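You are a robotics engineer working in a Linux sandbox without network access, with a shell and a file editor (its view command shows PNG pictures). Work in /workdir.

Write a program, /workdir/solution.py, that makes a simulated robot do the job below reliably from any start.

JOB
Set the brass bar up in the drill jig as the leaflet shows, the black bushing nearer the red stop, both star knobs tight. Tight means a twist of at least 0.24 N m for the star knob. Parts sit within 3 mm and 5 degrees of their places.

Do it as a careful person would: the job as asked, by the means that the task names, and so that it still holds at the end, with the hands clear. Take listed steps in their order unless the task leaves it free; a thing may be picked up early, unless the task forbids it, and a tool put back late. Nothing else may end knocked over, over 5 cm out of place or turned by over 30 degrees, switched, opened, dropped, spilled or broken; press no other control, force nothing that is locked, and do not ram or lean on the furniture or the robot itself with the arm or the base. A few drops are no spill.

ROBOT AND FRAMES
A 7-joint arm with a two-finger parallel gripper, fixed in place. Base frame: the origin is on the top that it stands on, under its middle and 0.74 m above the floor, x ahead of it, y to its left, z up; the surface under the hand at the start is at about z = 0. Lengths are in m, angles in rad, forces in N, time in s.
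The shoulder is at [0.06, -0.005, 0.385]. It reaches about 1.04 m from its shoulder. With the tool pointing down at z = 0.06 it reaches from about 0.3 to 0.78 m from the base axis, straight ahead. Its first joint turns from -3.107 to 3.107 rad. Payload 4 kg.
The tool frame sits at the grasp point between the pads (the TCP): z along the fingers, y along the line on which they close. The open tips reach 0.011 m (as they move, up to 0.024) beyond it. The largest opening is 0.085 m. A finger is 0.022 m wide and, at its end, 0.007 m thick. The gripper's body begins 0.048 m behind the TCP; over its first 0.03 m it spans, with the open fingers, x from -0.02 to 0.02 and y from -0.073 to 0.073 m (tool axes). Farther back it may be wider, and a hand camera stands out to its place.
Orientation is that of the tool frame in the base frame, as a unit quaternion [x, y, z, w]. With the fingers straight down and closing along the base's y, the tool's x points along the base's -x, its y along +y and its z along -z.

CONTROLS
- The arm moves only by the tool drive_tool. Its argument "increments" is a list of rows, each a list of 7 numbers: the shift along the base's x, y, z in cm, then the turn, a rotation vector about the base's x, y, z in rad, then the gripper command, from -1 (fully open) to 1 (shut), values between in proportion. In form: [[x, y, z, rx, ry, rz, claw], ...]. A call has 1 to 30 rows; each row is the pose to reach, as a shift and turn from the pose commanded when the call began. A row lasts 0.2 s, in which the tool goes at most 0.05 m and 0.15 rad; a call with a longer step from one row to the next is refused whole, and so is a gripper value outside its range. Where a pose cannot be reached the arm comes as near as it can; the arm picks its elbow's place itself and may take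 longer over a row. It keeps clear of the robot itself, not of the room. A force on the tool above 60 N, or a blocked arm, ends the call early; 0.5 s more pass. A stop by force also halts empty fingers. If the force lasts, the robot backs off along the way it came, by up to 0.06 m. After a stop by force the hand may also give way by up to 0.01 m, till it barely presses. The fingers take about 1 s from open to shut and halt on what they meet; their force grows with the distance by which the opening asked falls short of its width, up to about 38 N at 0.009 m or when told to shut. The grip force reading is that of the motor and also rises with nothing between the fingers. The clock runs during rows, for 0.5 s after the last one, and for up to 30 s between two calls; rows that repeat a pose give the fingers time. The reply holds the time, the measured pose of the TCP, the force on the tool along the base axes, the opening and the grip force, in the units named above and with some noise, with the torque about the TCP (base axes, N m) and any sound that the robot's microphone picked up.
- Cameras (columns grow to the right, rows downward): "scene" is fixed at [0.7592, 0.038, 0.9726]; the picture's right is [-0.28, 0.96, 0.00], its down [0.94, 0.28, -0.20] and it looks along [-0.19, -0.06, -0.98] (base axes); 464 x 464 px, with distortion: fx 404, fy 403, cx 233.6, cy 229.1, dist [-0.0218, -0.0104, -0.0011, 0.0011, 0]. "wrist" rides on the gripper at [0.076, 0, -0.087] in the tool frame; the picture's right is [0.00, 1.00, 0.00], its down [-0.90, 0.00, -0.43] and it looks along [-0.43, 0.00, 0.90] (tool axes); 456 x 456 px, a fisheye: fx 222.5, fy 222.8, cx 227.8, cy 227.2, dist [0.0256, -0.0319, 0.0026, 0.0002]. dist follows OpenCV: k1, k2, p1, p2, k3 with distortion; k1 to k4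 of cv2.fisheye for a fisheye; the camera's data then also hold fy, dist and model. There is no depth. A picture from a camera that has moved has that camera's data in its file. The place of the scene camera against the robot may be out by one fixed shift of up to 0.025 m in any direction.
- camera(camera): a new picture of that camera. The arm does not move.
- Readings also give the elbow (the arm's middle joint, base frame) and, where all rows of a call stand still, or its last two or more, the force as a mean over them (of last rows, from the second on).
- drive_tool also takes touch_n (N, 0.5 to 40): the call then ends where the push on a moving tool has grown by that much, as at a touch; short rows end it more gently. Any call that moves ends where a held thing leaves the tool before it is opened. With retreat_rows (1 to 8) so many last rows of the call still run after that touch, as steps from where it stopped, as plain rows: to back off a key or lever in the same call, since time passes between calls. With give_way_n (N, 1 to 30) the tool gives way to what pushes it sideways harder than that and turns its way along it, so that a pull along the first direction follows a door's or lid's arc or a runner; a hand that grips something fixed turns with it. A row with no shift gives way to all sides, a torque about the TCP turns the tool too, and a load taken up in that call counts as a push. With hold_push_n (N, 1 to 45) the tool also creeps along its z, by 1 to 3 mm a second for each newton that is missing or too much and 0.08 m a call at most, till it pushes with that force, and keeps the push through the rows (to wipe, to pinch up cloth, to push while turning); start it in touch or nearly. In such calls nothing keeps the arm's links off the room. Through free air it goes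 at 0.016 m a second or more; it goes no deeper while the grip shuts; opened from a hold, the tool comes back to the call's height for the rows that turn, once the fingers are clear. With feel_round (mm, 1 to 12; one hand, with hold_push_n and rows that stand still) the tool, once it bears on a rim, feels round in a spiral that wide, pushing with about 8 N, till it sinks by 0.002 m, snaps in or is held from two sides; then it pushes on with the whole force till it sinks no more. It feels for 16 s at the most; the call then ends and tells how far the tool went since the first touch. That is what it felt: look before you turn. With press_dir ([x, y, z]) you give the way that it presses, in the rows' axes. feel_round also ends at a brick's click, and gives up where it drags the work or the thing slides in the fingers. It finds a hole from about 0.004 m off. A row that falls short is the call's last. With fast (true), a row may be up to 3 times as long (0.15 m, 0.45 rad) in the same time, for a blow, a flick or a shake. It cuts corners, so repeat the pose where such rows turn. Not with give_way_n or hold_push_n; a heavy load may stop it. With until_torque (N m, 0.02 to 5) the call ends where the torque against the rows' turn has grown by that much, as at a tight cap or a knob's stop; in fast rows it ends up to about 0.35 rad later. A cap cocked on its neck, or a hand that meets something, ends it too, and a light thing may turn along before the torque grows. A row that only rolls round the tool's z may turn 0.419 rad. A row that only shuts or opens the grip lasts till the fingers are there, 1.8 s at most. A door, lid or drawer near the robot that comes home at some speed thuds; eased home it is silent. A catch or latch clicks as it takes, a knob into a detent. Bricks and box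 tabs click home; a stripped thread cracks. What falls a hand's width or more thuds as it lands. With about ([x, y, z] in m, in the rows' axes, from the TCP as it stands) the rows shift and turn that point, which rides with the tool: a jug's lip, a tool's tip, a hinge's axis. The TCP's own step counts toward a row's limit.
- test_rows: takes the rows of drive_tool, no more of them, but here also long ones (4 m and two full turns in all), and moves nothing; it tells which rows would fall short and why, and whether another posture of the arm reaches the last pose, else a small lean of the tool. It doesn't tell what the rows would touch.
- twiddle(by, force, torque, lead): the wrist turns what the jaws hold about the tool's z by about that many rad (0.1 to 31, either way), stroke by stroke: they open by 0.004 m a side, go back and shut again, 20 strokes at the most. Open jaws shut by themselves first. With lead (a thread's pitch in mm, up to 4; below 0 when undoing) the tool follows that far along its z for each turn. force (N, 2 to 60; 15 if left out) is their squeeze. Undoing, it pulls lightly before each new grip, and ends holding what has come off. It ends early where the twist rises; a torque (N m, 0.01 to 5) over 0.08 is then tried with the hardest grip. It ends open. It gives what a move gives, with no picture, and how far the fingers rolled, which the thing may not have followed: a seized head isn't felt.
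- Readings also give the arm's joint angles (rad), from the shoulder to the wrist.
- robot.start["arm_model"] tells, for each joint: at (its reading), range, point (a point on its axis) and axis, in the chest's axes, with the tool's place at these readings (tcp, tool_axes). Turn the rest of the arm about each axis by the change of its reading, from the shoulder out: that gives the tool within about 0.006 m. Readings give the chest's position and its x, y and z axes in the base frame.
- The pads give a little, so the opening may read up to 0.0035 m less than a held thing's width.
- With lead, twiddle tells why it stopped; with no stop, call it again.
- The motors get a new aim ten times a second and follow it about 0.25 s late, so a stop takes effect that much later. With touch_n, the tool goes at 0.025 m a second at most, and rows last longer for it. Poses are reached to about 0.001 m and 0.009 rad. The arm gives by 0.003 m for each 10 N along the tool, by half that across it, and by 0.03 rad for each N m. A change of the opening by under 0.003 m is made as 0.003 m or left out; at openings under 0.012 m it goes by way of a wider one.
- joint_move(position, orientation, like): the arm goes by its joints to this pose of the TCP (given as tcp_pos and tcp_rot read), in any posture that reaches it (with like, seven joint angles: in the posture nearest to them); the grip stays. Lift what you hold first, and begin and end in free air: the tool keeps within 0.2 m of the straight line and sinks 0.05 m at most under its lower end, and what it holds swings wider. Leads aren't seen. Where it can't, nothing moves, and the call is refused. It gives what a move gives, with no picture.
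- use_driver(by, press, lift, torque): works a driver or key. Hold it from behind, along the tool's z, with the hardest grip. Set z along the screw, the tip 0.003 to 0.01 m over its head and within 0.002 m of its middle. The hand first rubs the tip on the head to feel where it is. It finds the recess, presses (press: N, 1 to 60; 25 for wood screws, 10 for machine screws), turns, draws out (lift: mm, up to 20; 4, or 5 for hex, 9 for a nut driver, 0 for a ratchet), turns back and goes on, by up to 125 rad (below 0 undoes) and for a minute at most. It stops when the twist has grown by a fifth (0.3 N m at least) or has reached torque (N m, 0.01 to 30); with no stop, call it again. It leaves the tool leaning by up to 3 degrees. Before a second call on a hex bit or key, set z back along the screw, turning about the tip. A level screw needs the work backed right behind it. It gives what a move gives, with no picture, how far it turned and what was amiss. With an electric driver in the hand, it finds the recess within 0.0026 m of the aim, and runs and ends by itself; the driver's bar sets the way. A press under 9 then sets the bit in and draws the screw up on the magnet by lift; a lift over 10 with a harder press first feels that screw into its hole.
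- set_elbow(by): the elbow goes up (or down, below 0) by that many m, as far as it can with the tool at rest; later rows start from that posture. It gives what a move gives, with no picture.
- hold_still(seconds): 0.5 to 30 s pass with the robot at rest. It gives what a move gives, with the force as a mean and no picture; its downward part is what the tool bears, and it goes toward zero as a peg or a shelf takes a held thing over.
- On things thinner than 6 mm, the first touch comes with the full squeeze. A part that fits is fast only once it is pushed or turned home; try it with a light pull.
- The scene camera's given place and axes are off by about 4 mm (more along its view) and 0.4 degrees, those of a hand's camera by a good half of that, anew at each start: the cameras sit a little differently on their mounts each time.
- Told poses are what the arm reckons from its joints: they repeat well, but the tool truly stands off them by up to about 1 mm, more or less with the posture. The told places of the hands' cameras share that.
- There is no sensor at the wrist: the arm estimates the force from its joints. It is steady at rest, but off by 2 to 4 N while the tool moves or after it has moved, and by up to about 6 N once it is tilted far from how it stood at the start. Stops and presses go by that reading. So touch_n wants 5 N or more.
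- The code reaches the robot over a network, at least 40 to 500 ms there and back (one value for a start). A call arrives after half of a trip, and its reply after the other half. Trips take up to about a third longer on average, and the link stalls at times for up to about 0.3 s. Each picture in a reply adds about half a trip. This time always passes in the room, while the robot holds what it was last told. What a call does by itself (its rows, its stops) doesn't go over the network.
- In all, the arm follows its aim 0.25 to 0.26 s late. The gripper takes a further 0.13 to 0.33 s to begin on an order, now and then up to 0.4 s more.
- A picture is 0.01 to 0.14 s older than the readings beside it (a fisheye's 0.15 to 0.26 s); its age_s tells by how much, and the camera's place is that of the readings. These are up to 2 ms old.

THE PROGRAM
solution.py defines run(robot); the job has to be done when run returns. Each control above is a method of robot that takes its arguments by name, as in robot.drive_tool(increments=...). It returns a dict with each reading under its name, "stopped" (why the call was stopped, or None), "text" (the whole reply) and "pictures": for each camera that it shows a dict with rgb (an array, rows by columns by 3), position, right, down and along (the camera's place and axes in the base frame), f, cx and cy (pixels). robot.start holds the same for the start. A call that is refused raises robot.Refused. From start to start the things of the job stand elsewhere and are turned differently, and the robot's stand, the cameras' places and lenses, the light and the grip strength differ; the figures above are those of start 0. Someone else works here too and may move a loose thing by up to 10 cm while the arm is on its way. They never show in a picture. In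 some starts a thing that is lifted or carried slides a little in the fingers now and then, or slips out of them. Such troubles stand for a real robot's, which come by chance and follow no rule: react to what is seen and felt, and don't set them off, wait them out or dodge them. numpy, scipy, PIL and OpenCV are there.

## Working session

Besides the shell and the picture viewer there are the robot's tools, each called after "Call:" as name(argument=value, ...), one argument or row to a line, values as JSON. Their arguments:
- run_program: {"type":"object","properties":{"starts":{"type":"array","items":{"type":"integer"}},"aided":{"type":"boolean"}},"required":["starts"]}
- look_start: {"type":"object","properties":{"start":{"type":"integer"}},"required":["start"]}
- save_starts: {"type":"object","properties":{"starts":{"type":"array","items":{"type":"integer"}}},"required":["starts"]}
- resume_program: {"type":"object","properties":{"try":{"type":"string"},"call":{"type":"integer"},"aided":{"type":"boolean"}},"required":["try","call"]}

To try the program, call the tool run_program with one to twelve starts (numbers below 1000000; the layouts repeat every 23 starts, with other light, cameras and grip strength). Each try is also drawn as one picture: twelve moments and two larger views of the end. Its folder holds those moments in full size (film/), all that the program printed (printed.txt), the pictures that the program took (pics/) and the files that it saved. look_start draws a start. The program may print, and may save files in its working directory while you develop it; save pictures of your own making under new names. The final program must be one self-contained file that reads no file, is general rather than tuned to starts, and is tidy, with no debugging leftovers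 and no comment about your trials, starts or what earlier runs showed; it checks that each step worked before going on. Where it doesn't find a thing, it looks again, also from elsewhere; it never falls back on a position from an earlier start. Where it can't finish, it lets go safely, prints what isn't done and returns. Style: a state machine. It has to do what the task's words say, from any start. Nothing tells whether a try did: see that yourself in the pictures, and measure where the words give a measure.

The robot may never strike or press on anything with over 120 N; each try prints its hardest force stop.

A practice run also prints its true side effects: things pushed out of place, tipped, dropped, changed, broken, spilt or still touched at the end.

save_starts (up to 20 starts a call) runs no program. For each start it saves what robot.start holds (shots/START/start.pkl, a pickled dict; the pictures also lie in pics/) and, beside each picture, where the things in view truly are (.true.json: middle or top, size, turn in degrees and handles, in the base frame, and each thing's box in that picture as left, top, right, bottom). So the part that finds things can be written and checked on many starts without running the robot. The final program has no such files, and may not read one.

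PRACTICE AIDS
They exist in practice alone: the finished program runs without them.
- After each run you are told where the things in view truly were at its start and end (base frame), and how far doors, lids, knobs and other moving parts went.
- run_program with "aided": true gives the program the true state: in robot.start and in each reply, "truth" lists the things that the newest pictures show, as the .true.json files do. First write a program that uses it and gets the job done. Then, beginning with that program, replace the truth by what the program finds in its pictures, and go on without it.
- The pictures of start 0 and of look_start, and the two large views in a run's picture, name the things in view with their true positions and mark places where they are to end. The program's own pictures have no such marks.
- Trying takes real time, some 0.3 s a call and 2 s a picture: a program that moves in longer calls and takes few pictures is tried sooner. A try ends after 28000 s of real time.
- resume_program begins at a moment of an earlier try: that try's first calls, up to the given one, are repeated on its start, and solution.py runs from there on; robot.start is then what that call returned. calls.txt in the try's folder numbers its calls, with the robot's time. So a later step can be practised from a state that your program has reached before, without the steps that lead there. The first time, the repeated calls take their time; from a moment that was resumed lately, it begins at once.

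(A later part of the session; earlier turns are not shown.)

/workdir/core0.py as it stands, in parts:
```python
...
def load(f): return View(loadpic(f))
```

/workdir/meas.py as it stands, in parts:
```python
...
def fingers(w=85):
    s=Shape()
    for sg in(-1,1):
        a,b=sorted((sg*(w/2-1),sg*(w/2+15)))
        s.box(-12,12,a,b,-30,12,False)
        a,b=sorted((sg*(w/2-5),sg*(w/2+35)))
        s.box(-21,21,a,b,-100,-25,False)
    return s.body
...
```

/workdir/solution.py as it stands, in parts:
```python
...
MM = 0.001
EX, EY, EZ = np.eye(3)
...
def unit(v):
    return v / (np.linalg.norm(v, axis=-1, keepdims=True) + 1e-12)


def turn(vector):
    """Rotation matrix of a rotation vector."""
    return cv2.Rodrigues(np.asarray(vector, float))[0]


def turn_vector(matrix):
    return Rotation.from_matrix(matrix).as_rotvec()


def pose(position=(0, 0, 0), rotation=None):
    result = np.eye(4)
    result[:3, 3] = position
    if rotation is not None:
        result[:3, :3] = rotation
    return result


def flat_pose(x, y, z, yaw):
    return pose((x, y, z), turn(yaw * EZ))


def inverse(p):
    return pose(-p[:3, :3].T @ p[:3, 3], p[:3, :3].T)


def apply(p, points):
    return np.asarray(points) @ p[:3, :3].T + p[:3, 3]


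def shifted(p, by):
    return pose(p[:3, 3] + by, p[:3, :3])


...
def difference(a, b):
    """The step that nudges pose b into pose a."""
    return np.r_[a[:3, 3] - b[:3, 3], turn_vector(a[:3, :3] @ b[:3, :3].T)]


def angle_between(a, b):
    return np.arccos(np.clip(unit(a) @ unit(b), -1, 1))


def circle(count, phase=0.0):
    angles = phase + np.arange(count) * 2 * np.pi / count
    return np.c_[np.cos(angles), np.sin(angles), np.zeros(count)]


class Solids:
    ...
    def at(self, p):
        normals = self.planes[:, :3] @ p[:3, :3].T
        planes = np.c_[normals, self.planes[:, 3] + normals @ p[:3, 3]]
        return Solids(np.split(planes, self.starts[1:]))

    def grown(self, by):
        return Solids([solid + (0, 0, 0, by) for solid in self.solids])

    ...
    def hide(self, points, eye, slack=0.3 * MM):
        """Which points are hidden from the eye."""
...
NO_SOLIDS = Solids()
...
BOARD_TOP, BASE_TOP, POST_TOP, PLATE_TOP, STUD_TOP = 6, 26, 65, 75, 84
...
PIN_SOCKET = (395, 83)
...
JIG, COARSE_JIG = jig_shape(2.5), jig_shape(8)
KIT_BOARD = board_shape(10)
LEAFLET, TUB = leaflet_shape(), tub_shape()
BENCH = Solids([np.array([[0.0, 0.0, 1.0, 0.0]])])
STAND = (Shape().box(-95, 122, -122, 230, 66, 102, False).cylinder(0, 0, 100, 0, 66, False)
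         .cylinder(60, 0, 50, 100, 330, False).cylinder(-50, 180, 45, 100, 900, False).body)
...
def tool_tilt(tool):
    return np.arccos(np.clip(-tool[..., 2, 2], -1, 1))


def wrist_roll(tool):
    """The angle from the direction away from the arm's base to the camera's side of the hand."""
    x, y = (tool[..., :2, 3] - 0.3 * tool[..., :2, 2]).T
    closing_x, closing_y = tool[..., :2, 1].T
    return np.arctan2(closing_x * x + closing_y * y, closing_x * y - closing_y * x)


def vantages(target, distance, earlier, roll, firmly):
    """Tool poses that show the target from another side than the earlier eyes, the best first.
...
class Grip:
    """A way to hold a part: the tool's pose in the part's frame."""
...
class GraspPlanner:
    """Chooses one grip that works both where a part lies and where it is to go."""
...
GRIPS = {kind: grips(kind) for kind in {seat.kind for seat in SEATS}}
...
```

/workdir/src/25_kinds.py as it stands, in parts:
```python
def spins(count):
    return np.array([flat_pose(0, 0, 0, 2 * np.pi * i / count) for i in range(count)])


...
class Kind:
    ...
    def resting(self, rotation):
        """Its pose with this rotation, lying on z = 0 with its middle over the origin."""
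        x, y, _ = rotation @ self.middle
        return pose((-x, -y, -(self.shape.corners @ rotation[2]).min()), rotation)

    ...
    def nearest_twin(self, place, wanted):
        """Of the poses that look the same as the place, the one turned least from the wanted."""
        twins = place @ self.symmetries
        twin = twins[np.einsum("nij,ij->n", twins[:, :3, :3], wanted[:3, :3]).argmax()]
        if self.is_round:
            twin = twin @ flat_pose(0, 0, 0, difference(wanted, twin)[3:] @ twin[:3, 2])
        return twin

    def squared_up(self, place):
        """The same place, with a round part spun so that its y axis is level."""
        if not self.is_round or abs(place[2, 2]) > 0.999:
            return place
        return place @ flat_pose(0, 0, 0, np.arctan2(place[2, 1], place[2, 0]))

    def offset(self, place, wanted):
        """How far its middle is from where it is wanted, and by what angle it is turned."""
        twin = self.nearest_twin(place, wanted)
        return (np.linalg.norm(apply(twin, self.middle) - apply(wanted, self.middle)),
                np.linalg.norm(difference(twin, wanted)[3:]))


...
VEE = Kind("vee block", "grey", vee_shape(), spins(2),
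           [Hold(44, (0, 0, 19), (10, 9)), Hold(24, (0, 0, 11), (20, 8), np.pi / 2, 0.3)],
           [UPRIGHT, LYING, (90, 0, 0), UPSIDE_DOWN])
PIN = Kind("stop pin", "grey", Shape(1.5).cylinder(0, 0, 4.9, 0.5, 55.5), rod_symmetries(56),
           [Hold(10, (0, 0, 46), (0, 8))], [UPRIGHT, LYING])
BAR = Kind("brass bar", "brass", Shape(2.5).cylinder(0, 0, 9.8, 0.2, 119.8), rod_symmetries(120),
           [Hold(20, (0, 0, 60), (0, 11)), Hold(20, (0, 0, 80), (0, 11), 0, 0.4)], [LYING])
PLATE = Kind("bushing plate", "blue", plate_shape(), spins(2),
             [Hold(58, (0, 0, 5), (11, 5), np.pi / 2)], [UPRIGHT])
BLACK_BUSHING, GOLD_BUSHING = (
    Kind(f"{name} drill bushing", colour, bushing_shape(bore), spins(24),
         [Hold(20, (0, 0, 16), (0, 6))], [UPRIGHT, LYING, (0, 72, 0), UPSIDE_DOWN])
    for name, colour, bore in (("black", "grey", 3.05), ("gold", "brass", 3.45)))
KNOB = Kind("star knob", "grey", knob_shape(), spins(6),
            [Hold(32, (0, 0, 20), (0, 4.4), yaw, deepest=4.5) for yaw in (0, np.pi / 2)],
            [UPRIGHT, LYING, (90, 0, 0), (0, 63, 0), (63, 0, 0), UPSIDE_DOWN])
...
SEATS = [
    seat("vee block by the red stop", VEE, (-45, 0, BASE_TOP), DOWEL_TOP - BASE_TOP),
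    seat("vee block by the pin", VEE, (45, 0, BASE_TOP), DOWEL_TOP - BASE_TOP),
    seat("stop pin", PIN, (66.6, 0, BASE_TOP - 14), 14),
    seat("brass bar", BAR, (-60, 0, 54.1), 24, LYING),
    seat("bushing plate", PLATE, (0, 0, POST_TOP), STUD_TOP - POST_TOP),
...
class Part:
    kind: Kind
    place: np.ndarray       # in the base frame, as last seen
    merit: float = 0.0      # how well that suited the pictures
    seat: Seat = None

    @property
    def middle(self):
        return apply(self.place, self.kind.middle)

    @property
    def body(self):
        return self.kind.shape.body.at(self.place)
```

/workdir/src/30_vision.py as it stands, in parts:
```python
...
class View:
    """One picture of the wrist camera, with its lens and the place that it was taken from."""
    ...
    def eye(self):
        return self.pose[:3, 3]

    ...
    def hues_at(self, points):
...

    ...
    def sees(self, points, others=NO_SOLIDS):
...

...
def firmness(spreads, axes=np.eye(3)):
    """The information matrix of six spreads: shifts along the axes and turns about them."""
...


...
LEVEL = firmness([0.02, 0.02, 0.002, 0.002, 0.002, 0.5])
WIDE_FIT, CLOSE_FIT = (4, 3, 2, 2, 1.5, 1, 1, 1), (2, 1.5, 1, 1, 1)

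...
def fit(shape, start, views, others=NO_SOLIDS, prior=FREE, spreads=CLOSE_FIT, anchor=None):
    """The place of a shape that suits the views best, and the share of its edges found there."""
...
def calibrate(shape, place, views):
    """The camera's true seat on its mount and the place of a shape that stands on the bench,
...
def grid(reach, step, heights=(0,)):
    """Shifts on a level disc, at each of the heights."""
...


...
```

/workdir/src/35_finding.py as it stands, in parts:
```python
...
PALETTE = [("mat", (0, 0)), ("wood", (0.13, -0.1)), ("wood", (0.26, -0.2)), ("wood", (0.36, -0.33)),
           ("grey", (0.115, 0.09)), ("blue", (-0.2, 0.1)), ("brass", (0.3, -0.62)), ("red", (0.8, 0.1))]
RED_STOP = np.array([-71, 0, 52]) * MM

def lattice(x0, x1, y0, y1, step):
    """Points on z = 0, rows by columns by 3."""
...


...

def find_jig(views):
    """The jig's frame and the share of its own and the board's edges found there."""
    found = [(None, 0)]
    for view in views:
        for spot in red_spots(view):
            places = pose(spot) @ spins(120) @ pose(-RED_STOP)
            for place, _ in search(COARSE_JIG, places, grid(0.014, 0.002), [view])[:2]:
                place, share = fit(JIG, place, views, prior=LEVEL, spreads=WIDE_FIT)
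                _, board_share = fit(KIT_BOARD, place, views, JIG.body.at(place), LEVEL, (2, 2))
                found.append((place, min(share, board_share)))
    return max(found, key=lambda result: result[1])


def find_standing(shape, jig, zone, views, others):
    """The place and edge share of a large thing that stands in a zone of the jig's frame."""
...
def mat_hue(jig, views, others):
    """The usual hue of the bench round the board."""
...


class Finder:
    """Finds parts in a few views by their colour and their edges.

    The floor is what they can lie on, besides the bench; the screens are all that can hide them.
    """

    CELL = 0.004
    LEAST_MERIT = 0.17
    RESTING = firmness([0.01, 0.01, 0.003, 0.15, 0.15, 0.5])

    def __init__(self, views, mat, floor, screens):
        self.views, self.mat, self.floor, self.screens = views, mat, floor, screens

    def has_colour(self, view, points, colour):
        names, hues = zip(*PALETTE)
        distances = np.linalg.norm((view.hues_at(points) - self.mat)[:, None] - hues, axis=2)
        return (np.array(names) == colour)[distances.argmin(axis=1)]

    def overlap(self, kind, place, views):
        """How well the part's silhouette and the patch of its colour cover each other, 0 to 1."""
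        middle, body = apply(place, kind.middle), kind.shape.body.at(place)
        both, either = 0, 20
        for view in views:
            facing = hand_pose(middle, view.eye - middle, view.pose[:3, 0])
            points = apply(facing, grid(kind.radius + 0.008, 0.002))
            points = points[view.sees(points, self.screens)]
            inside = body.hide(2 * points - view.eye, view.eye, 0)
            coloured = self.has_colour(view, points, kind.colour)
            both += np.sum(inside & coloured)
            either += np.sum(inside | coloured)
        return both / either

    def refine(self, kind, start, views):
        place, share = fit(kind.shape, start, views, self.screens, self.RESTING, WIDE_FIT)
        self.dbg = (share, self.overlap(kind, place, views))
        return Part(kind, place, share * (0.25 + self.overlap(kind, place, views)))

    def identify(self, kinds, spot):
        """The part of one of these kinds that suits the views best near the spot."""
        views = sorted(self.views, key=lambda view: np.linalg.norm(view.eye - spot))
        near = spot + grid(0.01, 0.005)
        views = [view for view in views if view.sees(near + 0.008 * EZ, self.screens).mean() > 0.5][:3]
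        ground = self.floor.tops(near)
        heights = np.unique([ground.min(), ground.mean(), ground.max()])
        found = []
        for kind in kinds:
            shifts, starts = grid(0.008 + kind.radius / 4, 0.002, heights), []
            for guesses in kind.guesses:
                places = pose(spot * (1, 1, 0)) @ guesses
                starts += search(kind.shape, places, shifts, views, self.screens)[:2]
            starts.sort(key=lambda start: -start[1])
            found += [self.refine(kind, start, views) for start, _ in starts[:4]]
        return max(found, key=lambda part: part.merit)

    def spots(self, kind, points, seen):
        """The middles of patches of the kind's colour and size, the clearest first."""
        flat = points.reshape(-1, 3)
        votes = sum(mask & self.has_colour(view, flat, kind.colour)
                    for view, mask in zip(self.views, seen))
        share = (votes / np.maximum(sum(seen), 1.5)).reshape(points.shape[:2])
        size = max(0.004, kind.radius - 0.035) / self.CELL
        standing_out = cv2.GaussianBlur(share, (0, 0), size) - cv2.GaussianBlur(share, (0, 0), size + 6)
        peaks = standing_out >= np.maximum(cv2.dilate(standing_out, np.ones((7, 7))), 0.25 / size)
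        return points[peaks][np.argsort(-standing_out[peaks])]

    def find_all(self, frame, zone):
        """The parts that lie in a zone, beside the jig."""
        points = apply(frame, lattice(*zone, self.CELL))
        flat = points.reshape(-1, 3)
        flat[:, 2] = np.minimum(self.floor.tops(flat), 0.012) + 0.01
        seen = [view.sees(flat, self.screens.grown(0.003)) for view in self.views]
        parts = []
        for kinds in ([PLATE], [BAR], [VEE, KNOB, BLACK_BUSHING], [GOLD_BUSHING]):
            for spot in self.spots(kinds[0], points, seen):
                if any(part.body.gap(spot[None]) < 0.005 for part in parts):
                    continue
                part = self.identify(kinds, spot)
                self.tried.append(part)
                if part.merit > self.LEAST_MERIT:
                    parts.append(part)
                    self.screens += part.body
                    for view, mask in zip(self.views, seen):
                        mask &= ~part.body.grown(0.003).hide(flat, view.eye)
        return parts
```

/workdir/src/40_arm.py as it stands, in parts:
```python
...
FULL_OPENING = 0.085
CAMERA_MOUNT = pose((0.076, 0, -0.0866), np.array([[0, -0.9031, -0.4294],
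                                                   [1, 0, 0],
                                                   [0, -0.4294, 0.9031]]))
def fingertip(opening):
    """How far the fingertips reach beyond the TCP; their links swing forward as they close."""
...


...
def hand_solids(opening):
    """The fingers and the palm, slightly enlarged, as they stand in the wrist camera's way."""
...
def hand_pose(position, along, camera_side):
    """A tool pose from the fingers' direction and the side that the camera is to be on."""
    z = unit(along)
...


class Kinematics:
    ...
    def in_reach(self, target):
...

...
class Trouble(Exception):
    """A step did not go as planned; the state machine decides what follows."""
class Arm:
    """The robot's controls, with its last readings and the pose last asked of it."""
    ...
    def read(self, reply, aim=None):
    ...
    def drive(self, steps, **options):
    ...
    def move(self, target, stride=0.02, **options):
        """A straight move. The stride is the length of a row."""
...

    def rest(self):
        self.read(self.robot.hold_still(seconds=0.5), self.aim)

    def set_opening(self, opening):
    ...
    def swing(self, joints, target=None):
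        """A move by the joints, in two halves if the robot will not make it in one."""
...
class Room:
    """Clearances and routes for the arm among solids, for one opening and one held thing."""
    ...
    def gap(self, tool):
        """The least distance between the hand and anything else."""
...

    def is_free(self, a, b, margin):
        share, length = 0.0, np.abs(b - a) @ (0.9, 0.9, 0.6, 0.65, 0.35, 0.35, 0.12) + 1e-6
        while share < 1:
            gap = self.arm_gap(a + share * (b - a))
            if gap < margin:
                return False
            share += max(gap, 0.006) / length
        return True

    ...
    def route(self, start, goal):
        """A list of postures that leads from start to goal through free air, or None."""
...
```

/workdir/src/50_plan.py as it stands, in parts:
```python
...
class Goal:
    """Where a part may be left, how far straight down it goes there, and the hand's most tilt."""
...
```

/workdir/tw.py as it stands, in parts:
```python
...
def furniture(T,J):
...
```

```bash
cd /workdir && tail -n +91 runs/010_start0/log.txt | cut -c1-420; python -c "
import pickle
d=pickle.load(open('runs/010_start0/data.pkl','rb'))
s=set()
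for n,k,r in d['calls']:
    if r.get('stopped'): s.add(r['stopped'][:200])
for x in s: print(x)
print([k for k in d['calls'][1][2]], d['calls'][0][0])
for n,k,r in d['calls']:
    if n=='hold_still': print({a:b for a,b in r.items() if a!='truth'}); break
"
```

```text
237|389 inspect [719.2 296.1  -2.5] [  0.   0. -47.] 0.41
237|389 plan 0.42 direct True open 0.038 grip [ 0.   0.  36.6] [  0. 180.   0.]
241|395 hover [-0.6  0.4 -0.   0.   0.  -0. ] 0.32
242|398 at grasp [ 0.1  0.2 -0.2  2.9  3.3 -0.7] None [-0.1  0.4 -0.7]
245|401 closed 0.0199 37.4 [-0.1  0.4 -0.6] [ 0.8  0.4 -0.3  3.4 -1.4  1.1]
246|403 lift 0.0199 [-0.3  0.1 -1. ] None
249|406 held [-0.2 -0.3 -0.1 -0.1  0.4 -0. ] 0.26 free [ -0.6  -0.7  -0.8  -0.4 -27.3  -0. ] 0.48 0.0199
253|414 held [-0.1 -0.1 -0.1 -0.1  0.6 -0. ] 0.28 free [-0.1 -0.5 -1.   3.4  6.  -0. ] 0.37 0.0199
253|414 jig [-1.8  0.3  0.7  0.9 -0.3 -2.3] 0.44 step [-0.4  0.7  0.4  2.4 -2.5  0. ] tool [-1.  -0.3  0.5]
255|418 down [ 0.1 -0.  -0.7 -0.6  3.3 -0. ] [-1.2 -0.2  4.8] None
261|425 seated [-2.3  0.4 -0.3 -0.   0.2 -0. ] 0.49
261|425 == first star knob
268|434 {'name': 'star knob', 'centre': [0.637, 0.135, 0.019], 'size': [0.032, 0.032, 0.026], 'yaw': -94.0, 'tilt': 0, 'foot_top_z': [0.006, 0.032]}
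268|434 free fit [635.9 135.4  17.3] [635.5 136.9   4.5] [  3.5   7.1 -95.7]
268|434 inspect [636.  134.9   3.9] [  0.    0.  -95.3] 0.37
268|434 plan 0.06 direct True open 0.049 grip [ 0.   0.  34.4] [ 127.3 -127.3   -0. ]
272|440 hover [-0.2  0.3  0.  -0.   0.   5.4] 0.34
273|443 at grasp [ 0.  -0.2  0.1 -1.1 -2.8 -3.7] None [-0.4 -0.3  0.1]
276|446 closed 0.0324 37.6 [-0.5 -0.4  0.5] [ 0.9  0.4 -0.2  3.4 -2.5  1.4]
277|448 lift 0.0324 [-0.2 -0.1 -1.4] None
280|450 held [ 0.1 -0.4  0.   0.1 -0.6 -0.1] 0.31 free [ 1.1 -0.6 -1.2  1.1 -3.9 -1.1] 0.41 0.0324
284|457 held [ 0.1 -0.7  0.  -0.2 -0.4 -0.4] 0.36 free [ -0.   -0.7  -0.3   0.7 -20.2  -3.4] 0.4 0.0324
284|457 jig [-1.1  0.8  0.3  1.3 -0.6 -1.3] 0.4 step [ 0.4  0.4 -0.1  1.  -3.  -0.6] tool [-0.8  0.1  0.3]
286|460 down [-0.2 -0.2  6.8  1.   3.3  2.6] [ 0.  -0.3 -0.6] stopped in row 7: the force on the tool changed by as much as was aske
289|528 twiddle [   0.8   -0.     4.6    7.5   -6.1 2088.9] 0.048 [-0.13, -0.11, -0.25] 0, 1.0]]
fingers rolled: 16.755
strokes: 6 {'time': 527.6, 'wrist_force': [-0.6, 0.6, -0.6], 'mean force': [-0.68, 0.54, -0.58], 'ft_torque': [-0.13, -0.11, -0.25], 'gripper_width': 0.048, 'grip_force': 0.0, 'fingers rolled': 16.755, 'strokes': 6}
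292|590 twiddle [   1.6   -0.1    3.2    7.7   11.  2082.5] 0.048 [-0.08, 0.0, -0.01] 0, 1.0]]
fingers rolled: 12.566
strokes: 5 {'time': 590.4, 'wrist_force': [-0.5, 0.3, -1.3], 'mean force': [-0.47, 0.35, -1.27], 'ft_torque': [-0.08, 0.0, -0.01], 'gripper_width': 0.048, 'grip_force': 0.0, 'fingers rolled': 12.566, 'strokes': 5}
295|647 twiddle [    1.5     0.5     2.3    -4.6     2.8 -2499.9] 0.0476 [0.08, 0.08, -0.09] 0, 1.0]]
fingers rolled: 8.744
strokes: 5
stopped: the twist at the wrist rose to the torque asked for {'time': 646.9, 'wrist_force': [-0.1, -0.4, -0.5], 'mean force': [0.0, -0.27, -0.51], 'ft_torque': [0.08, 0.08, -0.09], 'gripper_width': 0.0476, 'grip_force': 0.1, 'fingers rolled': 8.744, 'strokes': 5}
298|661 twiddle [    1.7     0.5     2.5    -5.1     0.1 -2687.1] 0.048 [-0.21, 0.04, -0.08] 0, 1.0]]
fingers rolled: 0.122
strokes: 2
stopped: the twist at the wrist rose to the torque asked for {'time': 661.0, 'wrist_force': [-0.2, 0.6, -0.1], 'mean force': [-0.12, 0.7, -0.05], 'ft_torque': [-0.21, 0.04, -0.08], 'gripper_width': 0.048, 'grip_force': 0.0, 'fingers rolled': 0.122, 'strokes': 2}
304|667 seated [  0.4   0.2  -0.5  -0.    0.  -80.5] 0.19
304|667 == second star knob
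311|677 {'name': 'star knob', 'centre': [0.61, 0.201, 0.019], 'size': [0.032, 0.032, 0.026], 'yaw': -179.0, 'tilt': 0, 'foot_top_z': [0.006, 0.032]}
311|677 free fit [609.7 201.1  17. ] [609.1 201.7   4.1] [  -4.4    4.3 -177.6]
311|677 inspect [610.2 200.9   3.7] [  -0.     0.  -178.8] 0.38
311|677 plan 0.03 direct True open 0.049 grip [ 0.   0.  34.4] [ 127.3 -127.3   -0. ]
315|682 hover [-0.1 -0.1 -0.   0.   0.   0.7] 0.32
316|685 at grasp [ 0.3  0.3  0.3 -0.  -0.   3.8] None [-0.2  1.  -0.9]
319|688 closed 0.0324 38.3 [-0.2  1.2 -0.7] [ 0.1  0.1  0.   1.6 -1.1  2.5]
320|690 lift 0.0324 [-0.7  0.3 -0.8] None
323|692 held [ 0.1 -0.3  0.  -0.2 -0.3 -0. ] 0.33 free [ 1.2 -0.3 -1.  -0.3  5.5  0.2] 0.38 0.0324
327|698 held [ 0.1 -0.4  0.  -0.1 -0.6 -0.1] 0.34 free [ 1.2 -0.3 -1.1  0.2  0.2 -1.6] 0.42 0.0324
327|698 jig [-0.3 -0.5  0.6 -0.3  0.6 -0.3] 0.6 step [ 0.  -0.7  0.7  2.6  3.5  0.6] tool [-0.1 -0.1  0.3]
329|702 down [ 0.2 -0.   6.6 -0.7 -3.2 -0.6] [-1.4 -0.3  0.4] stopped in row 9: the force on the tool changed by as much as was aske
332|766 twiddle [   -0.5     0.1     4.6    -1.6    -8.6 -1049.4] 0.048 [0.0, 0.03, -0.09] 0, 1.0]]
fingers rolled: 13.614
strokes: 5 {'time': 766.2, 'wrist_force': [-0.2, -1.5, 0.2], 'mean force': [-0.39, -1.51, 0.13], 'ft_torque': [0.0, 0.03, -0.09], 'gripper_width': 0.048, 'grip_force': 0.2, 'fingers rolled': 13.614, 'strokes': 5}
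335|829 twiddle [   -0.4    -0.1     3.7    15.6   -10.5 -1044.9] 0.048 [-0.08, -0.06, -0.11] 0, 1.0]]
fingers rolled: 12.566
strokes: 5 {'time': 829.0, 'wrist_force': [-0.3, -0.6, 0.8], 'mean force': [-0.33, -0.72, 0.78], 'ft_torque': [-0.08, -0.06, -0.11], 'gripper_width': 0.048, 'grip_force': 0.1, 'fingers rolled': 12.566, 'strokes': 5}
338|901 twiddle [ -0.7  -0.3   2.5   9.9 -11.7 629.8] 0.048 [-0.11, -0.01, -0.05] 0, 1.0]]
fingers rolled: 11.886
strokes: 6
stopped: the twist at the wrist rose to the torque asked for {'time': 901.0, 'wrist_force': [-0.6, -0.2, 0.2], 'mean force': [-0.42, -0.25, 0.25], 'ft_torque': [-0.11, -0.01, -0.05], 'gripper_width': 0.048, 'grip_force': 0.0, 'fingers rolled': 11.886, 'strokes': 6}
341|915 twiddle [ -0.3   0.1   2.7   9.5 -10.3 486.4] 0.048 [-0.07, -0.19, 0.0] 0, 1.0]]
fingers rolled: 0.017
strokes: 2
stopped: the twist at the wrist rose to the torque asked for {'time': 915.0, 'wrist_force': [-1.1, -0.5, -1.0], 'mean force': [-1.03, -0.46, -0.99], 'ft_torque': [-0.07, -0.19, 0.0], 'gripper_width': 0.048, 'grip_force': 0.0, 'fingers rolled': 0.017, 'strokes': 2}
347|921 seated [ -0.1  -0.1  -0.   -0.    0.  -98.5] 0.22
the twist at the wrist rose to the torque asked for
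stopped in row 6: the force on the tool changed by as much as was asked; the commanded pose now lies on the row's line, as far along as the tool got
stopped in row 3: it sank and bears again, or is held from two sides; the commanded pose is now the measured one
stopped in row 13: the force on the tool changed by as much as was asked; the commanded pose now lies on the row's line, as far along as the tool got
stopped in row 19: the force on the tool changed by as much as was asked; the commanded pose now lies on the row's line, as far along as the tool got
stopped in row 22: the force on the tool changed by as much as was asked; the commanded pose now lies on the row's line, as far along as the tool got
stopped in row 7: the force on the tool changed by as much as was asked; the commanded pose now lies on the row's line, as far along as the tool got
stopped in row 9: the force on the tool changed by as much as was asked; the commanded pose now lies on the row's line, as far along as the tool got
['stopped', 'text', 'time', 'tcp_pos', 'tcp_rot', 'wrist_force', 'mean force', 'ft_torque', 'gripper_width', 'grip_force', 'joint angles', 'elbow', 'chest position', 'chest axes', 'truth'] joint_move
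{'stopped': None, 'text': 'time: 3.9\ntcp_pos: [0.441, -0.1845, 0.2741]\ntcp_rot: [-0.25, 0.968, 0.0, 0.001]\nwrist_force: [0.4, 0.9, 0.0]\nmean force: [0.38, 0.75, 0.04]\nft_torque: [-0.23, 0.11, -0.14]\ngripper_width: 0.085\ngrip_force: 0.1\njoint angles: [-0.424, 0.414, 0.042, 1.791, -0.023, 0.935, -2.159]\nelbow: [0.2119, -0.075, 0.7701]\nchest position: [-0.0, -0.0003, 0.3848]\nchest axes: [[1.0, 0.0, 0.0], [0.0, 1.0, 0.0], [0.0, 0.0, 1.0]]', 'time': 3.9, 'tcp_pos': [0.441, -0.1845, 0.2741], 'tcp_rot': [-0.25, 0.968, 0.0, 0.001], 'wrist_force': [0.4, 0.9, 0.0], 'mean force': [0.38, 0.75, 0.04], 'ft_torque': [-0.23, 0.11, -0.14], 'gripper_width': 0.085, 'grip_force': 0.1, 'joint angles': [-0.424, 0.414, 0.042, 1.791, -0.023, 0.935, -2.159], 'elbow': [0.2119, -0.075, 0.7701], 'chest position': [-0.0, -0.0003, 0.3848], 'chest axes': [[1.0, 0.0, 0.0], [0.0, 1.0, 0.0], [0.0, 0.0, 1.0]]}
```

View /workdir/runs/010_start0/film.png

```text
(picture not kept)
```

```bash
cd /workdir && python - <<'EOF'
import re
p='src/35_finding.py'; s=open(p).read()
a=s.index('class Finder:')
s=s[:a]+'''class Finder:
    """Finds parts in a few views by their colour and their edges.

    The floor is what they can lie on, besides the bench; the screens are all that can hide them.
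    """

    CELL = 0.004
    LEAST_MERIT = 0.17
    RESTING = firmness([0.01, 0.01, 0.003, 0.15, 0.15, 0.5])

    def __init__(self, views, mat, floor, screens):
        self.views, self.mat, self.floor, self.screens = views, mat, floor, screens

    def has_colour(self, view, points, colour):
        names, hues = zip(*PALETTE)
        distances = np.linalg.norm((view.hues_at(points) - self.mat)[:, None] - hues, axis=2)
        return (np.array(names) == colour)[distances.argmin(axis=1)]

    def overlap(self, kind, place, views):
        """How well the part's silhouette and the patch of its colour cover each other, 0 to 1."""
        middle, body = apply(place, kind.middle), kind.shape.body.at(place)
        both, either = 0, 20
        for view in views:
            facing = hand_pose(middle, view.eye - middle, view.pose[:3, 0])
            points = apply(facing, grid(kind.radius + 0.008, 0.002))
            points = points[view.sees(points, self.screens)]
            inside = body.hide(2 * points - view.eye, view.eye, 0)
            coloured = self.has_colour(view, points, kind.colour)
            both += np.sum(inside & coloured)
            either += np.sum(inside | coloured)
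        return both / either

    def views_of(self, spot):
        """The nearest views that show the spot."""
        near = spot + grid(0.01, 0.005, [0.008])
        views = sorted(self.views, key=lambda view: np.linalg.norm(view.eye - spot))
        return [view for view in views if view.sees(near, self.screens).mean() > 0.5][:3]

    def refine(self, kind, start, views, prior=RESTING):
        place, share = fit(kind.shape, start, views, self.screens, prior, WIDE_FIT)
        return Part(kind, place, share, share * (0.25 + self.overlap(kind, place, views)))

    def settle(self, part, views):
        """The part laid flat on what is under it, unless that suits the views clearly worse."""
        kind, rotation = part.kind, part.place[:3, :3]
        ups = np.vstack([(rest @ kind.symmetries)[:, 2, :3] for rest in kind.rests]) @ rotation.T
        level = kind.resting(turn(np.cross(ups[ups[:, 2].argmax()], EZ)) @ rotation)
        foot = (*part.middle[:2], self.floor.tops(part.middle[None])[0])
        flat = self.refine(kind, shifted(level, foot), views, FLAT)
        return flat if flat.share > 0.88 * part.share else part

    def best_of(self, kind, spots, shifts, views):
        """The part that suits the views best, in any of its rests, at any shift from any spot."""
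        starts = []
        for spot, guesses in product(spots, kind.guesses):
            near = spot + grid(0.01, 0.005)
            ground = self.floor.tops(near)
            heights = np.unique([ground.min(), ground.mean(), ground.max()])
            steps = np.vstack([shifts + height * EZ for height in heights - heights[0]])
            places = pose((*spot[:2], heights[0])) @ guesses
            starts += search(kind.shape, places, steps, views, self.screens)[:2]
        starts.sort(key=lambda start: -start[1])
        return max((self.refine(kind, start, views) for start, _ in starts[:3 + len(spots)]),
                   key=lambda part: part.merit)

    def identify(self, kinds, spot):
        """The part of one of these kinds that suits the views best near the spot."""
        views = self.views_of(spot)
        found = [self.best_of(kind, [spot], grid(0.008 + kind.radius / 4, 0.002), views)
                 for kind in kinds]
        return self.settle(max(found, key=lambda part: part.merit), views)

    def spots(self, kind, points, seen):
        """The middles of patches of the kind's colour and size, the clearest first."""
        flat = points.reshape(-1, 3)
        votes = sum(mask & self.has_colour(view, flat, kind.colour)
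                    for view, mask in zip(self.views, seen))
        share = (votes / np.maximum(sum(seen), 1.5)).reshape(points.shape[:2])
        size = max(0.004, kind.radius - 0.035) / self.CELL
        standing_out = cv2.GaussianBlur(share, (0, 0), size) - cv2.GaussianBlur(share, (0, 0), size + 6)
        peaks = standing_out >= np.maximum(cv2.dilate(standing_out, np.ones((7, 7))), 0.25 / size)
        return points[peaks][np.argsort(-standing_out[peaks])]

    def find_all(self, kinds, frame, zone):
        """The parts of these kinds that lie in a zone, beside the jig."""
        points = apply(frame, lattice(*zone, self.CELL))
        flat = points.reshape(-1, 3)
        flat[:, 2] = np.minimum(self.floor.tops(flat), 0.012) + 0.01
        seen = [view.sees(flat, self.screens.grown(0.003)) for view in self.views]
        parts = []
        for group in LOOKALIKES:
            group = [kind for kind in group if kind in kinds]
            for spot in self.spots(group[0], points, seen) if group else []:
                if any(part.body.gap(spot[None]) < 0.005 for part in parts):
                    continue
                part = self.identify(group, spot)
                if part.merit > self.LEAST_MERIT:
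                    parts.append(part)
                    self.screens += part.body
                    for view, mask in zip(self.views, seen):
                        mask &= ~part.body.grown(0.003).hide(flat, view.eye)
        return parts
'''
s=s.replace('''RED_STOP = np.array''','''LOOKALIKES = [[PLATE], [BAR], [VEE, KNOB, BLACK_BUSHING, PIN], [GOLD_BUSHING]]
RED_STOP = np.array''')
open(p,'w').write(s)
p='src/30_vision.py'; s=open(p).read()
s=s.replace('''WIDE_FIT, CLOSE_FIT =''','''FLAT = firmness([0.01, 0.01, 0.00005, 0.0005, 0.0005, 0.3])
WIDE_FIT, CLOSE_FIT =''')
open(p,'w').write(s)
p='src/25_kinds.py'; s=open(p).read()
s=s.replace('''    merit: float = 0.0      # how well that suited the pictures
''','''    share: float = 0.0      # of its edges that were found there
    merit: float = 0.0      # that share, weighed by how well its colour suits
''')
open(p,'w').write(s)
EOF
cat > src/55_site.py <<'EOF'


# ---------------------------------------------------------------- the workplace

class Site:
    """What is known of the bench, and the arm's ways of moving and looking there."""

    def __init__(self, robot):
        self.robot, self.arm = robot, Arm(robot)
        self.correction = np.eye(4)         # from the camera's told place to its true one
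        self.camera_shift = (apply(self.arm.pose, CAMERA_MOUNT[:3, 3])
                             - robot.start["pictures"]["wrist"]["position"])
        self.board = self.jig = self.mat = None
        self.furniture = NO_SOLIDS
        self.unknown = 0.28                 # the height up to which things not yet seen may stand
        self.parts = []
        self.load = None                    # the part in the hand
        self.held = None                    # its pose in the tool frame

    def loose(self, kind=None):
        return [part for part in self.parts if not part.seat and kind in (None, part.kind)]

    def seated(self):
        return [part for part in self.parts if part.seat]

    def bodies(self, parts, without=None):
        return sum((part.body for part in parts if part not in (without, self.load)), NO_SOLIDS)

    def floor(self, without=None):
        """The board, the jig and what is seated in it."""
        return KIT_BOARD.body.at(self.board) + JIG.body.at(self.jig) + self.bodies(self.seated(), without)

    def screens(self, without=None):
        """All that may stand between the camera and a part."""
        return (self.floor(without) + self.bodies(self.loose(), without)
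                + (self.furniture + STAND).grown(6 * MM))

    def obstacles(self, without=None):
        solids = BENCH.grown(self.unknown)
        if self.jig is None:
            return solids
        return solids + self.floor(without) + (self.furniture + self.bodies(self.loose(), without)).grown(2 * MM)

    def room(self):
        load = apply(self.held, self.load.kind.skin) if self.load else None
        return Room(self.arm.kinematics, self.obstacles(), self.arm.opening, load)

    def finder(self, views, without=None):
        return Finder(views, self.mat, self.floor(without), self.screens(without))

    def check_move(self):
        if self.arm.stopped:
            raise Trouble(f"a move was stopped: {self.arm.stopped}")

    def travel(self, tool, room, margin, near=None):
        """Goes to a tool pose through free air; False if there is no room there or no way."""
        joints = room.posture(tool, margin, near)
        way = joints is not None and room.route(self.arm.joints, joints)
        for posture in way or []:
            self.arm.swing(posture, tool if posture is joints else None)
            self.check_move()
        return bool(way)

    def look(self):
        self.arm.rest()
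        picture = self.robot.camera(camera="wrist")["pictures"]["wrist"]
        picture = {**picture, "position": picture["position"] + self.camera_shift}
        return View(picture, self.correction, hand_solids(self.arm.opening).at(self.arm.pose))

    def look_at(self, target, distance, earlier=(), without=None, roll=None):
        """A list with one view of the target from a new side, or none if there is no such place."""
        room, screens = self.room(), self.screens(without)
        around = target + 0.012 * np.vstack([circle(4), EZ])
        around = around[screens.distance(around) > 0]
        wish = (wrist_roll(self.arm.pose), 0.15) if roll is None else (roll, 1.0)
        for tool in vantages(target, distance, [view.eye for view in earlier], *wish):
            if (self.arm.kinematics.in_reach(tool)
                    and screens.hide(around, apply(tool, CAMERA_MOUNT[:3, 3])).sum() <= 1
                    and self.travel(tool, room, 0.022)):
                return [self.look()]
        return []

    def look_round(self, target, distance, without=None):
        """Views of the target from two sides."""
        views = self.look_at(target, distance, (), without)
        return views and views + self.look_at(target, distance, views, without)

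    def add_parts(self, views, frame, zone):
        """Adds the loose parts in a zone that are not known yet."""
        kinds = [kind for kind in GRIPS if kind is not PIN or not any(p.kind is PIN for p in self.parts)]
        found = self.finder(views).find_all(kinds, frame, zone)
        log("found", [(p.kind.name[:5], round(p.share, 2), round(p.merit, 2), off(p)) for p in found])
        self.parts += found

    def add_parts_near(self, views, spot, reach):
        self.add_parts(views, pose(spot * (1, 1, 0)), (-reach, reach, -reach, reach))

    def refit_jig(self, views):
        """Follows the jig if it has shifted; False if the views do not show it near its place."""
        screens = self.bodies(self.parts)
        if self.load:
            screens += self.load.kind.shape.body.at(self.arm.pose @ self.held)
        jig, share = fit(JIG, self.jig, views, screens, FLAT, WIDE_FIT)
        log("jig", difference(jig, self.jig) * 1000, round(share, 2))
        if share > 0.25:
            self.move_jig(jig)
        return share > 0.25

    def move_jig(self, jig):
        for part in self.seated():
            part.place = jig @ inverse(self.jig) @ part.place
        self.jig = jig

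    def free_spots(self, part):
        """Level places with room round them where the part can be set down, the handiest first."""
        points = apply(self.board, lattice(-0.2, 0.44, -0.2, 0.2, 0.02).reshape(-1, 3))
        floor = self.floor()
        tops = np.array([floor.tops(points + by) for by in circle(8) * (part.kind.radius + 0.008)])
        points[:, 2] = tops[0]
        things = JIG.body.at(self.jig) + self.furniture + STAND + self.bodies(self.parts, part)
        room = things.distance(points + 0.015 * EZ) - part.kind.radius
        costs = (3 * np.abs(np.linalg.norm(points, axis=1) - 0.52) + 10 * np.maximum(0, 0.1 - room)
                 + 0.5 * np.linalg.norm(points - part.middle, axis=1))
        costs[(np.ptp(tops, axis=0) > MM) | (room < 0.025)] = np.inf
        while np.isfinite(costs).any():
            spot = points[costs.argmin()]
            costs[np.linalg.norm(points - spot, axis=1) < 0.08] = np.inf
            yield spot
EOF
cat > src/60_job.py <<'EOF'


# ---------------------------------------------------------------- the job

HOVER_GAP = 0.008       # between a held part and what it is to go onto, for the last look
TOUCH = 8.0             # N
TIGHT = 0.45            # N m; the reading is rough, so this is well over what the job asks
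THREAD_PITCH = 1.25 * MM
THREAD_LENGTH = 6.5 * MM
SIXTH = np.pi / 3
LEAST_SHARE = 0.16      # of a part's edges, to confirm that it is where it is expected
MOST_SETBACKS = 12      # for one seat
LEAFLET_ZONE, TUB_ZONE = (-0.05, 0.35, 0.27, 0.39), (0.58, 0.70, -0.02, 0.14)
PARTS_ZONE = (-0.35, 0.55, -0.3, 0.3)


class Job:
    """The state machine. Each state is a method that returns the next state, or None at the end."""

    def __init__(self, robot):
        self.robot, self.site = robot, Site(robot)
        self.arm = self.site.arm
        self.wide_views = []
        self.seat = self.part = self.plan = None
        self.seated_tool = None     # the tool's pose when the held part is home
        self.searches = []          # the places left to look for a missing part
        self.setbacks = self.misses = 0

    def run(self):
        state = self.find_jig
        while state:
            log("--", state.__name__)
            try:
                state = state()
            except (Trouble, self.robot.Refused) as trouble:
                print(f"{state.__name__}: {trouble}")
                log("TROUBLE", trouble)
                self.setbacks += 1
                if state == self.give_up:
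                    break
                state = self.recover if self.setbacks <= MOST_SETBACKS else self.give_up
        for seat in self.empty_seats():
            print(f"Not done: the {seat.name} is not in place.")

    def empty_seats(self):
        return [seat for seat in SEATS if all(part.seat is not seat for part in self.site.parts)]

    # ------------------------------------------------------------ getting to know the bench

    def find_jig(self):
        arm, site = self.arm, self.site
        self.wide_views = views = [site.look()]
        arm.move(shifted(arm.aim, max(0, 0.36 - arm.pose[2, 3]) * EZ))
        side = 1 if arm.pose[1, 3] > 0 else -1
        for lean, bearings in ((0.3, (0.85, 0, -0.85)), (0, (-1.3, -0.45, 0.45, 1.3))):
            for bearing in bearings:
                outward = turn(side * bearing * EZ) @ EX
                tool = hand_pose(0.42 * outward + 0.36 * EZ, lean * outward - EZ, outward)
                if site.travel(tool, site.room(), 0.02):
                    views.append(site.look())
            jig, share = find_jig(views)
            log("jig found", round(share, 2))
            if share > 0.28:
                site.board = site.jig = jig
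                return self.find_furniture
        raise Trouble("the jig is not to be seen")

    def find_furniture(self):
        site = self.site
        for target in ((0.45, 0.05, 0), (0.1, 0.12, 0)):
            self.wide_views += site.look_at(apply(site.board, target), 0.42)
        self.place_furniture()
        site.unknown = 0.045
        pin = Part(PIN, site.board @ pose(np.array((*PIN_SOCKET, BOARD_TOP)) * MM))
        site.parts = [pin]
        return self.calibrate_camera

    def place_furniture(self):
        """Fits the leaflet and the tub. Where one is not made out, its whole zone is kept clear of."""
        site = self.site
        site.furniture = NO_SOLIDS
        for shape, zone in ((LEAFLET, LEAFLET_ZONE), (TUB, TUB_ZONE)):
            others = JIG.body.at(site.jig) + STAND + site.furniture
            place, share = find_standing(shape, site.board, zone, self.wide_views, others)
            log("furniture", fmt(inverse(site.board) @ place), round(share, 2))
            corners = [site.board @ pose((x, y, 0)) for x in zone[:2] for y in zone[2:]]
            for place in [place] if share > LEAST_SHARE else corners:
                site.furniture += shape.body.at(place)
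        site.mat = mat_hue(site.board, self.wide_views, JIG.body.at(site.jig) + STAND)

    def calibrate_camera(self):
        site, views = self.site, []
        middle = apply(site.jig, (0, 0, 0.046))
        side = -1 if wrist_roll(self.arm.pose) < 0 else 1
        for distance, roll in ((0.24, 0.7), (0.18, 2.3), (0.15, 1.3), (0.15, -0.7), (0.18, -2.3)):
            views += site.look_at(middle, distance, views[-2:], roll=side * roll)
        correction, jig = calibrate(JIG, site.jig, views)
        log("calibration", fmt(correction), fmt(jig), round(fit(JIG, jig, views)[1], 2))
        if len(views) < 3 or fit(JIG, jig, views)[1] < 0.28:
            raise Trouble("the jig does not look as expected from close by")
        site.parts[0].place = jig @ inverse(site.board) @ site.parts[0].place
        site.correction, site.board, site.jig = correction, jig, jig
        for view in self.wide_views:
            view.pose = view.told @ correction
        self.place_furniture()
        return self.survey

    def survey(self):
        site, views = self.site, []
        for x, y in ((-0.17, 0.09), (-0.17, -0.07), (0.14, -0.12), (0.38, -0.12), (0.4, 0.06), (0.14, 0.15)):
            views += site.look_at(apply(site.board, (x, y, 0.01)), 0.27)
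        site.parts = site.seated() + site.loose(PIN)
        site.add_parts(views, site.board, PARTS_ZONE)
        site.unknown = 0
        return self.choose

    # ------------------------------------------------------------ finding the next part

    def choose(self):
        empty = self.empty_seats()
        if not empty:
            return self.finish
        if empty[0] is not self.seat:
            self.seat, self.setbacks = empty[0], 0
            self.plan_search(self.site.jig[:3, 3])
            log("==", self.seat.name)
        self.part = max(self.site.loose(self.seat.kind), key=lambda part: part.merit, default=None)
        return self.inspect if self.part else self.search

    def plan_search(self, origin):
        """Lists the places to look for a missing part, from where it was last outward."""
        site = self.site
        places = apply(site.board, lattice(-0.4, 0.56, -0.32, 0.32, 0.16).reshape(-1, 3))
        places = places[(site.furniture + STAND).distance(places + 0.01 * EZ) > 0]
        places = np.vstack([origin * (1, 1, 0), places])
        self.searches = sorted(places, key=lambda place: np.linalg.norm(place - origin))

    def search(self):
        site, kind = self.site, self.seat.kind
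        if not self.searches:
            print(f"The {kind.name} is nowhere to be seen.")
            return self.give_up
        self.arm.set_opening(FULL_OPENING)
        spot = self.searches.pop(0)
        views = site.look_round(spot + (site.floor().tops(spot[None])[0] + 0.01) * EZ, 0.21)
        if views:
            site.add_parts_near(views, spot, 0.13)
        if not site.loose(kind) and np.linalg.norm(spot - site.jig[:3, 3]) < 0.14:
            return self.search_jig
        return self.choose

    def search_jig(self):
        """Looks for the missing part on the jig, where its colour does not stand out."""
        site, kind = self.site, self.seat.kind
        views = self.watch_jig()
        spots = apply(site.jig, lattice(-0.1, 0.1, -0.06, 0.06, 0.02).reshape(-1, 3))
        part = site.finder(views).best_of(kind, spots, grid(0.014, 0.002), views)
        log("on jig", round(part.share, 2), round(part.merit, 2), fmt(inverse(site.jig) @ part.place), off(part))
        if part.merit > Finder.LEAST_MERIT:
            site.parts.append(part)
        return self.choose

    def watch_jig(self):
        """Views of the jig from two sides, by which its place is brought up to date."""
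        site = self.site
        for distance in (0.19, 0.3):
            views = site.look_round(apply(site.jig, (0, 0, 0.06)), distance)
            if views and site.refit_jig(views):
                return views
        jig, share = find_jig(views, site.bodies(site.seated()))
        if share < 0.28:
            raise Trouble("the jig is not to be seen")
        site.move_jig(jig)
        return views

    def inspect(self):
        site, part = self.site, self.part
        self.arm.set_opening(FULL_OPENING)
        views = site.look_round(part.middle, 0.15 + part.kind.radius / 2, part)
        if not views:
            raise Trouble(f"found no place from which to see the {part.kind.name}")
        found = self.recognise(part, views)
        site.parts.remove(part)
        if not found:
            log("gone")
            self.plan_search(part.middle) if part.merit > 0.3 else None
            site.add_parts_near(views, part.middle, 0.13)
            return self.choose
        site.parts.append(found)
        self.part, found.place = found, found.kind.squared_up(found.place)
        self.update_neighbours(views)
        if found.kind is not part.kind or np.linalg.norm(found.middle - part.middle) > 0.015:
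            raise Trouble(f"the {part.kind.name} is not as it seemed")
        if found.kind is not KNOB and self.is_home(found.place):
            found.seat = self.seat
            return self.choose
        return self.plan_grasp

    def recognise(self, part, views):
        """What close views show where the part was last seen, or None."""
        finder = self.site.finder(views, part)
        if part.kind is PIN and abs(part.place[2, 2]) > 0.99:
            standing = finder.refine(PIN, part.place, views, FLAT)
            log("standing pin", round(standing.share, 2), round(standing.merit, 2), off(standing))
            if standing.share > 0.22:       # it mirrors the bench, so its colour tells nothing
                return standing
        group = next(group for group in LOOKALIKES if part.kind in group)
        found = finder.identify([kind for kind in group if kind is not PIN or part.kind is PIN], part.middle)
        log("inspect", found.kind.name, fmt(inverse(self.site.board) @ found.place), round(found.share, 2), round(found.merit, 2), off(found))
        return found if found.merit > Finder.LEAST_MERIT else None

    def update_neighbours(self, views):
        site = self.site
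        for other in site.loose():
            if other is not self.part and np.linalg.norm(other.middle - self.part.middle) < 0.13:
                finder = site.finder(views, other)
                found = finder.settle(finder.refine(other.kind, other.place, views), views)
                if found.merit > max(Finder.LEAST_MERIT, 0.7 * other.merit) and other.kind is not PIN:
                    other.place = found.place
        site.add_parts_near(views, self.part.middle, 0.09)

    def is_home(self, place, raised=0.0):
        """Whether a part with this place sits in the present seat, or at most so much above."""
        kind, home = self.seat.kind, self.site.jig @ self.seat.place
        height = np.clip(place[2, 3] - home[2, 3], 0, raised)
        distance, angle = kind.offset(place, shifted(home, height * EZ))
        if kind is KNOB:
            angle = angle_between(place[:3, 2], EZ)
        log("home?", round(distance * 1000, 1), round(np.degrees(angle), 1), round(height * 1000, 1))
        return distance < 0.0025 and angle < 0.075

    # ------------------------------------------------------------ planning

    def seat_goal(self):
        seat = self.seat
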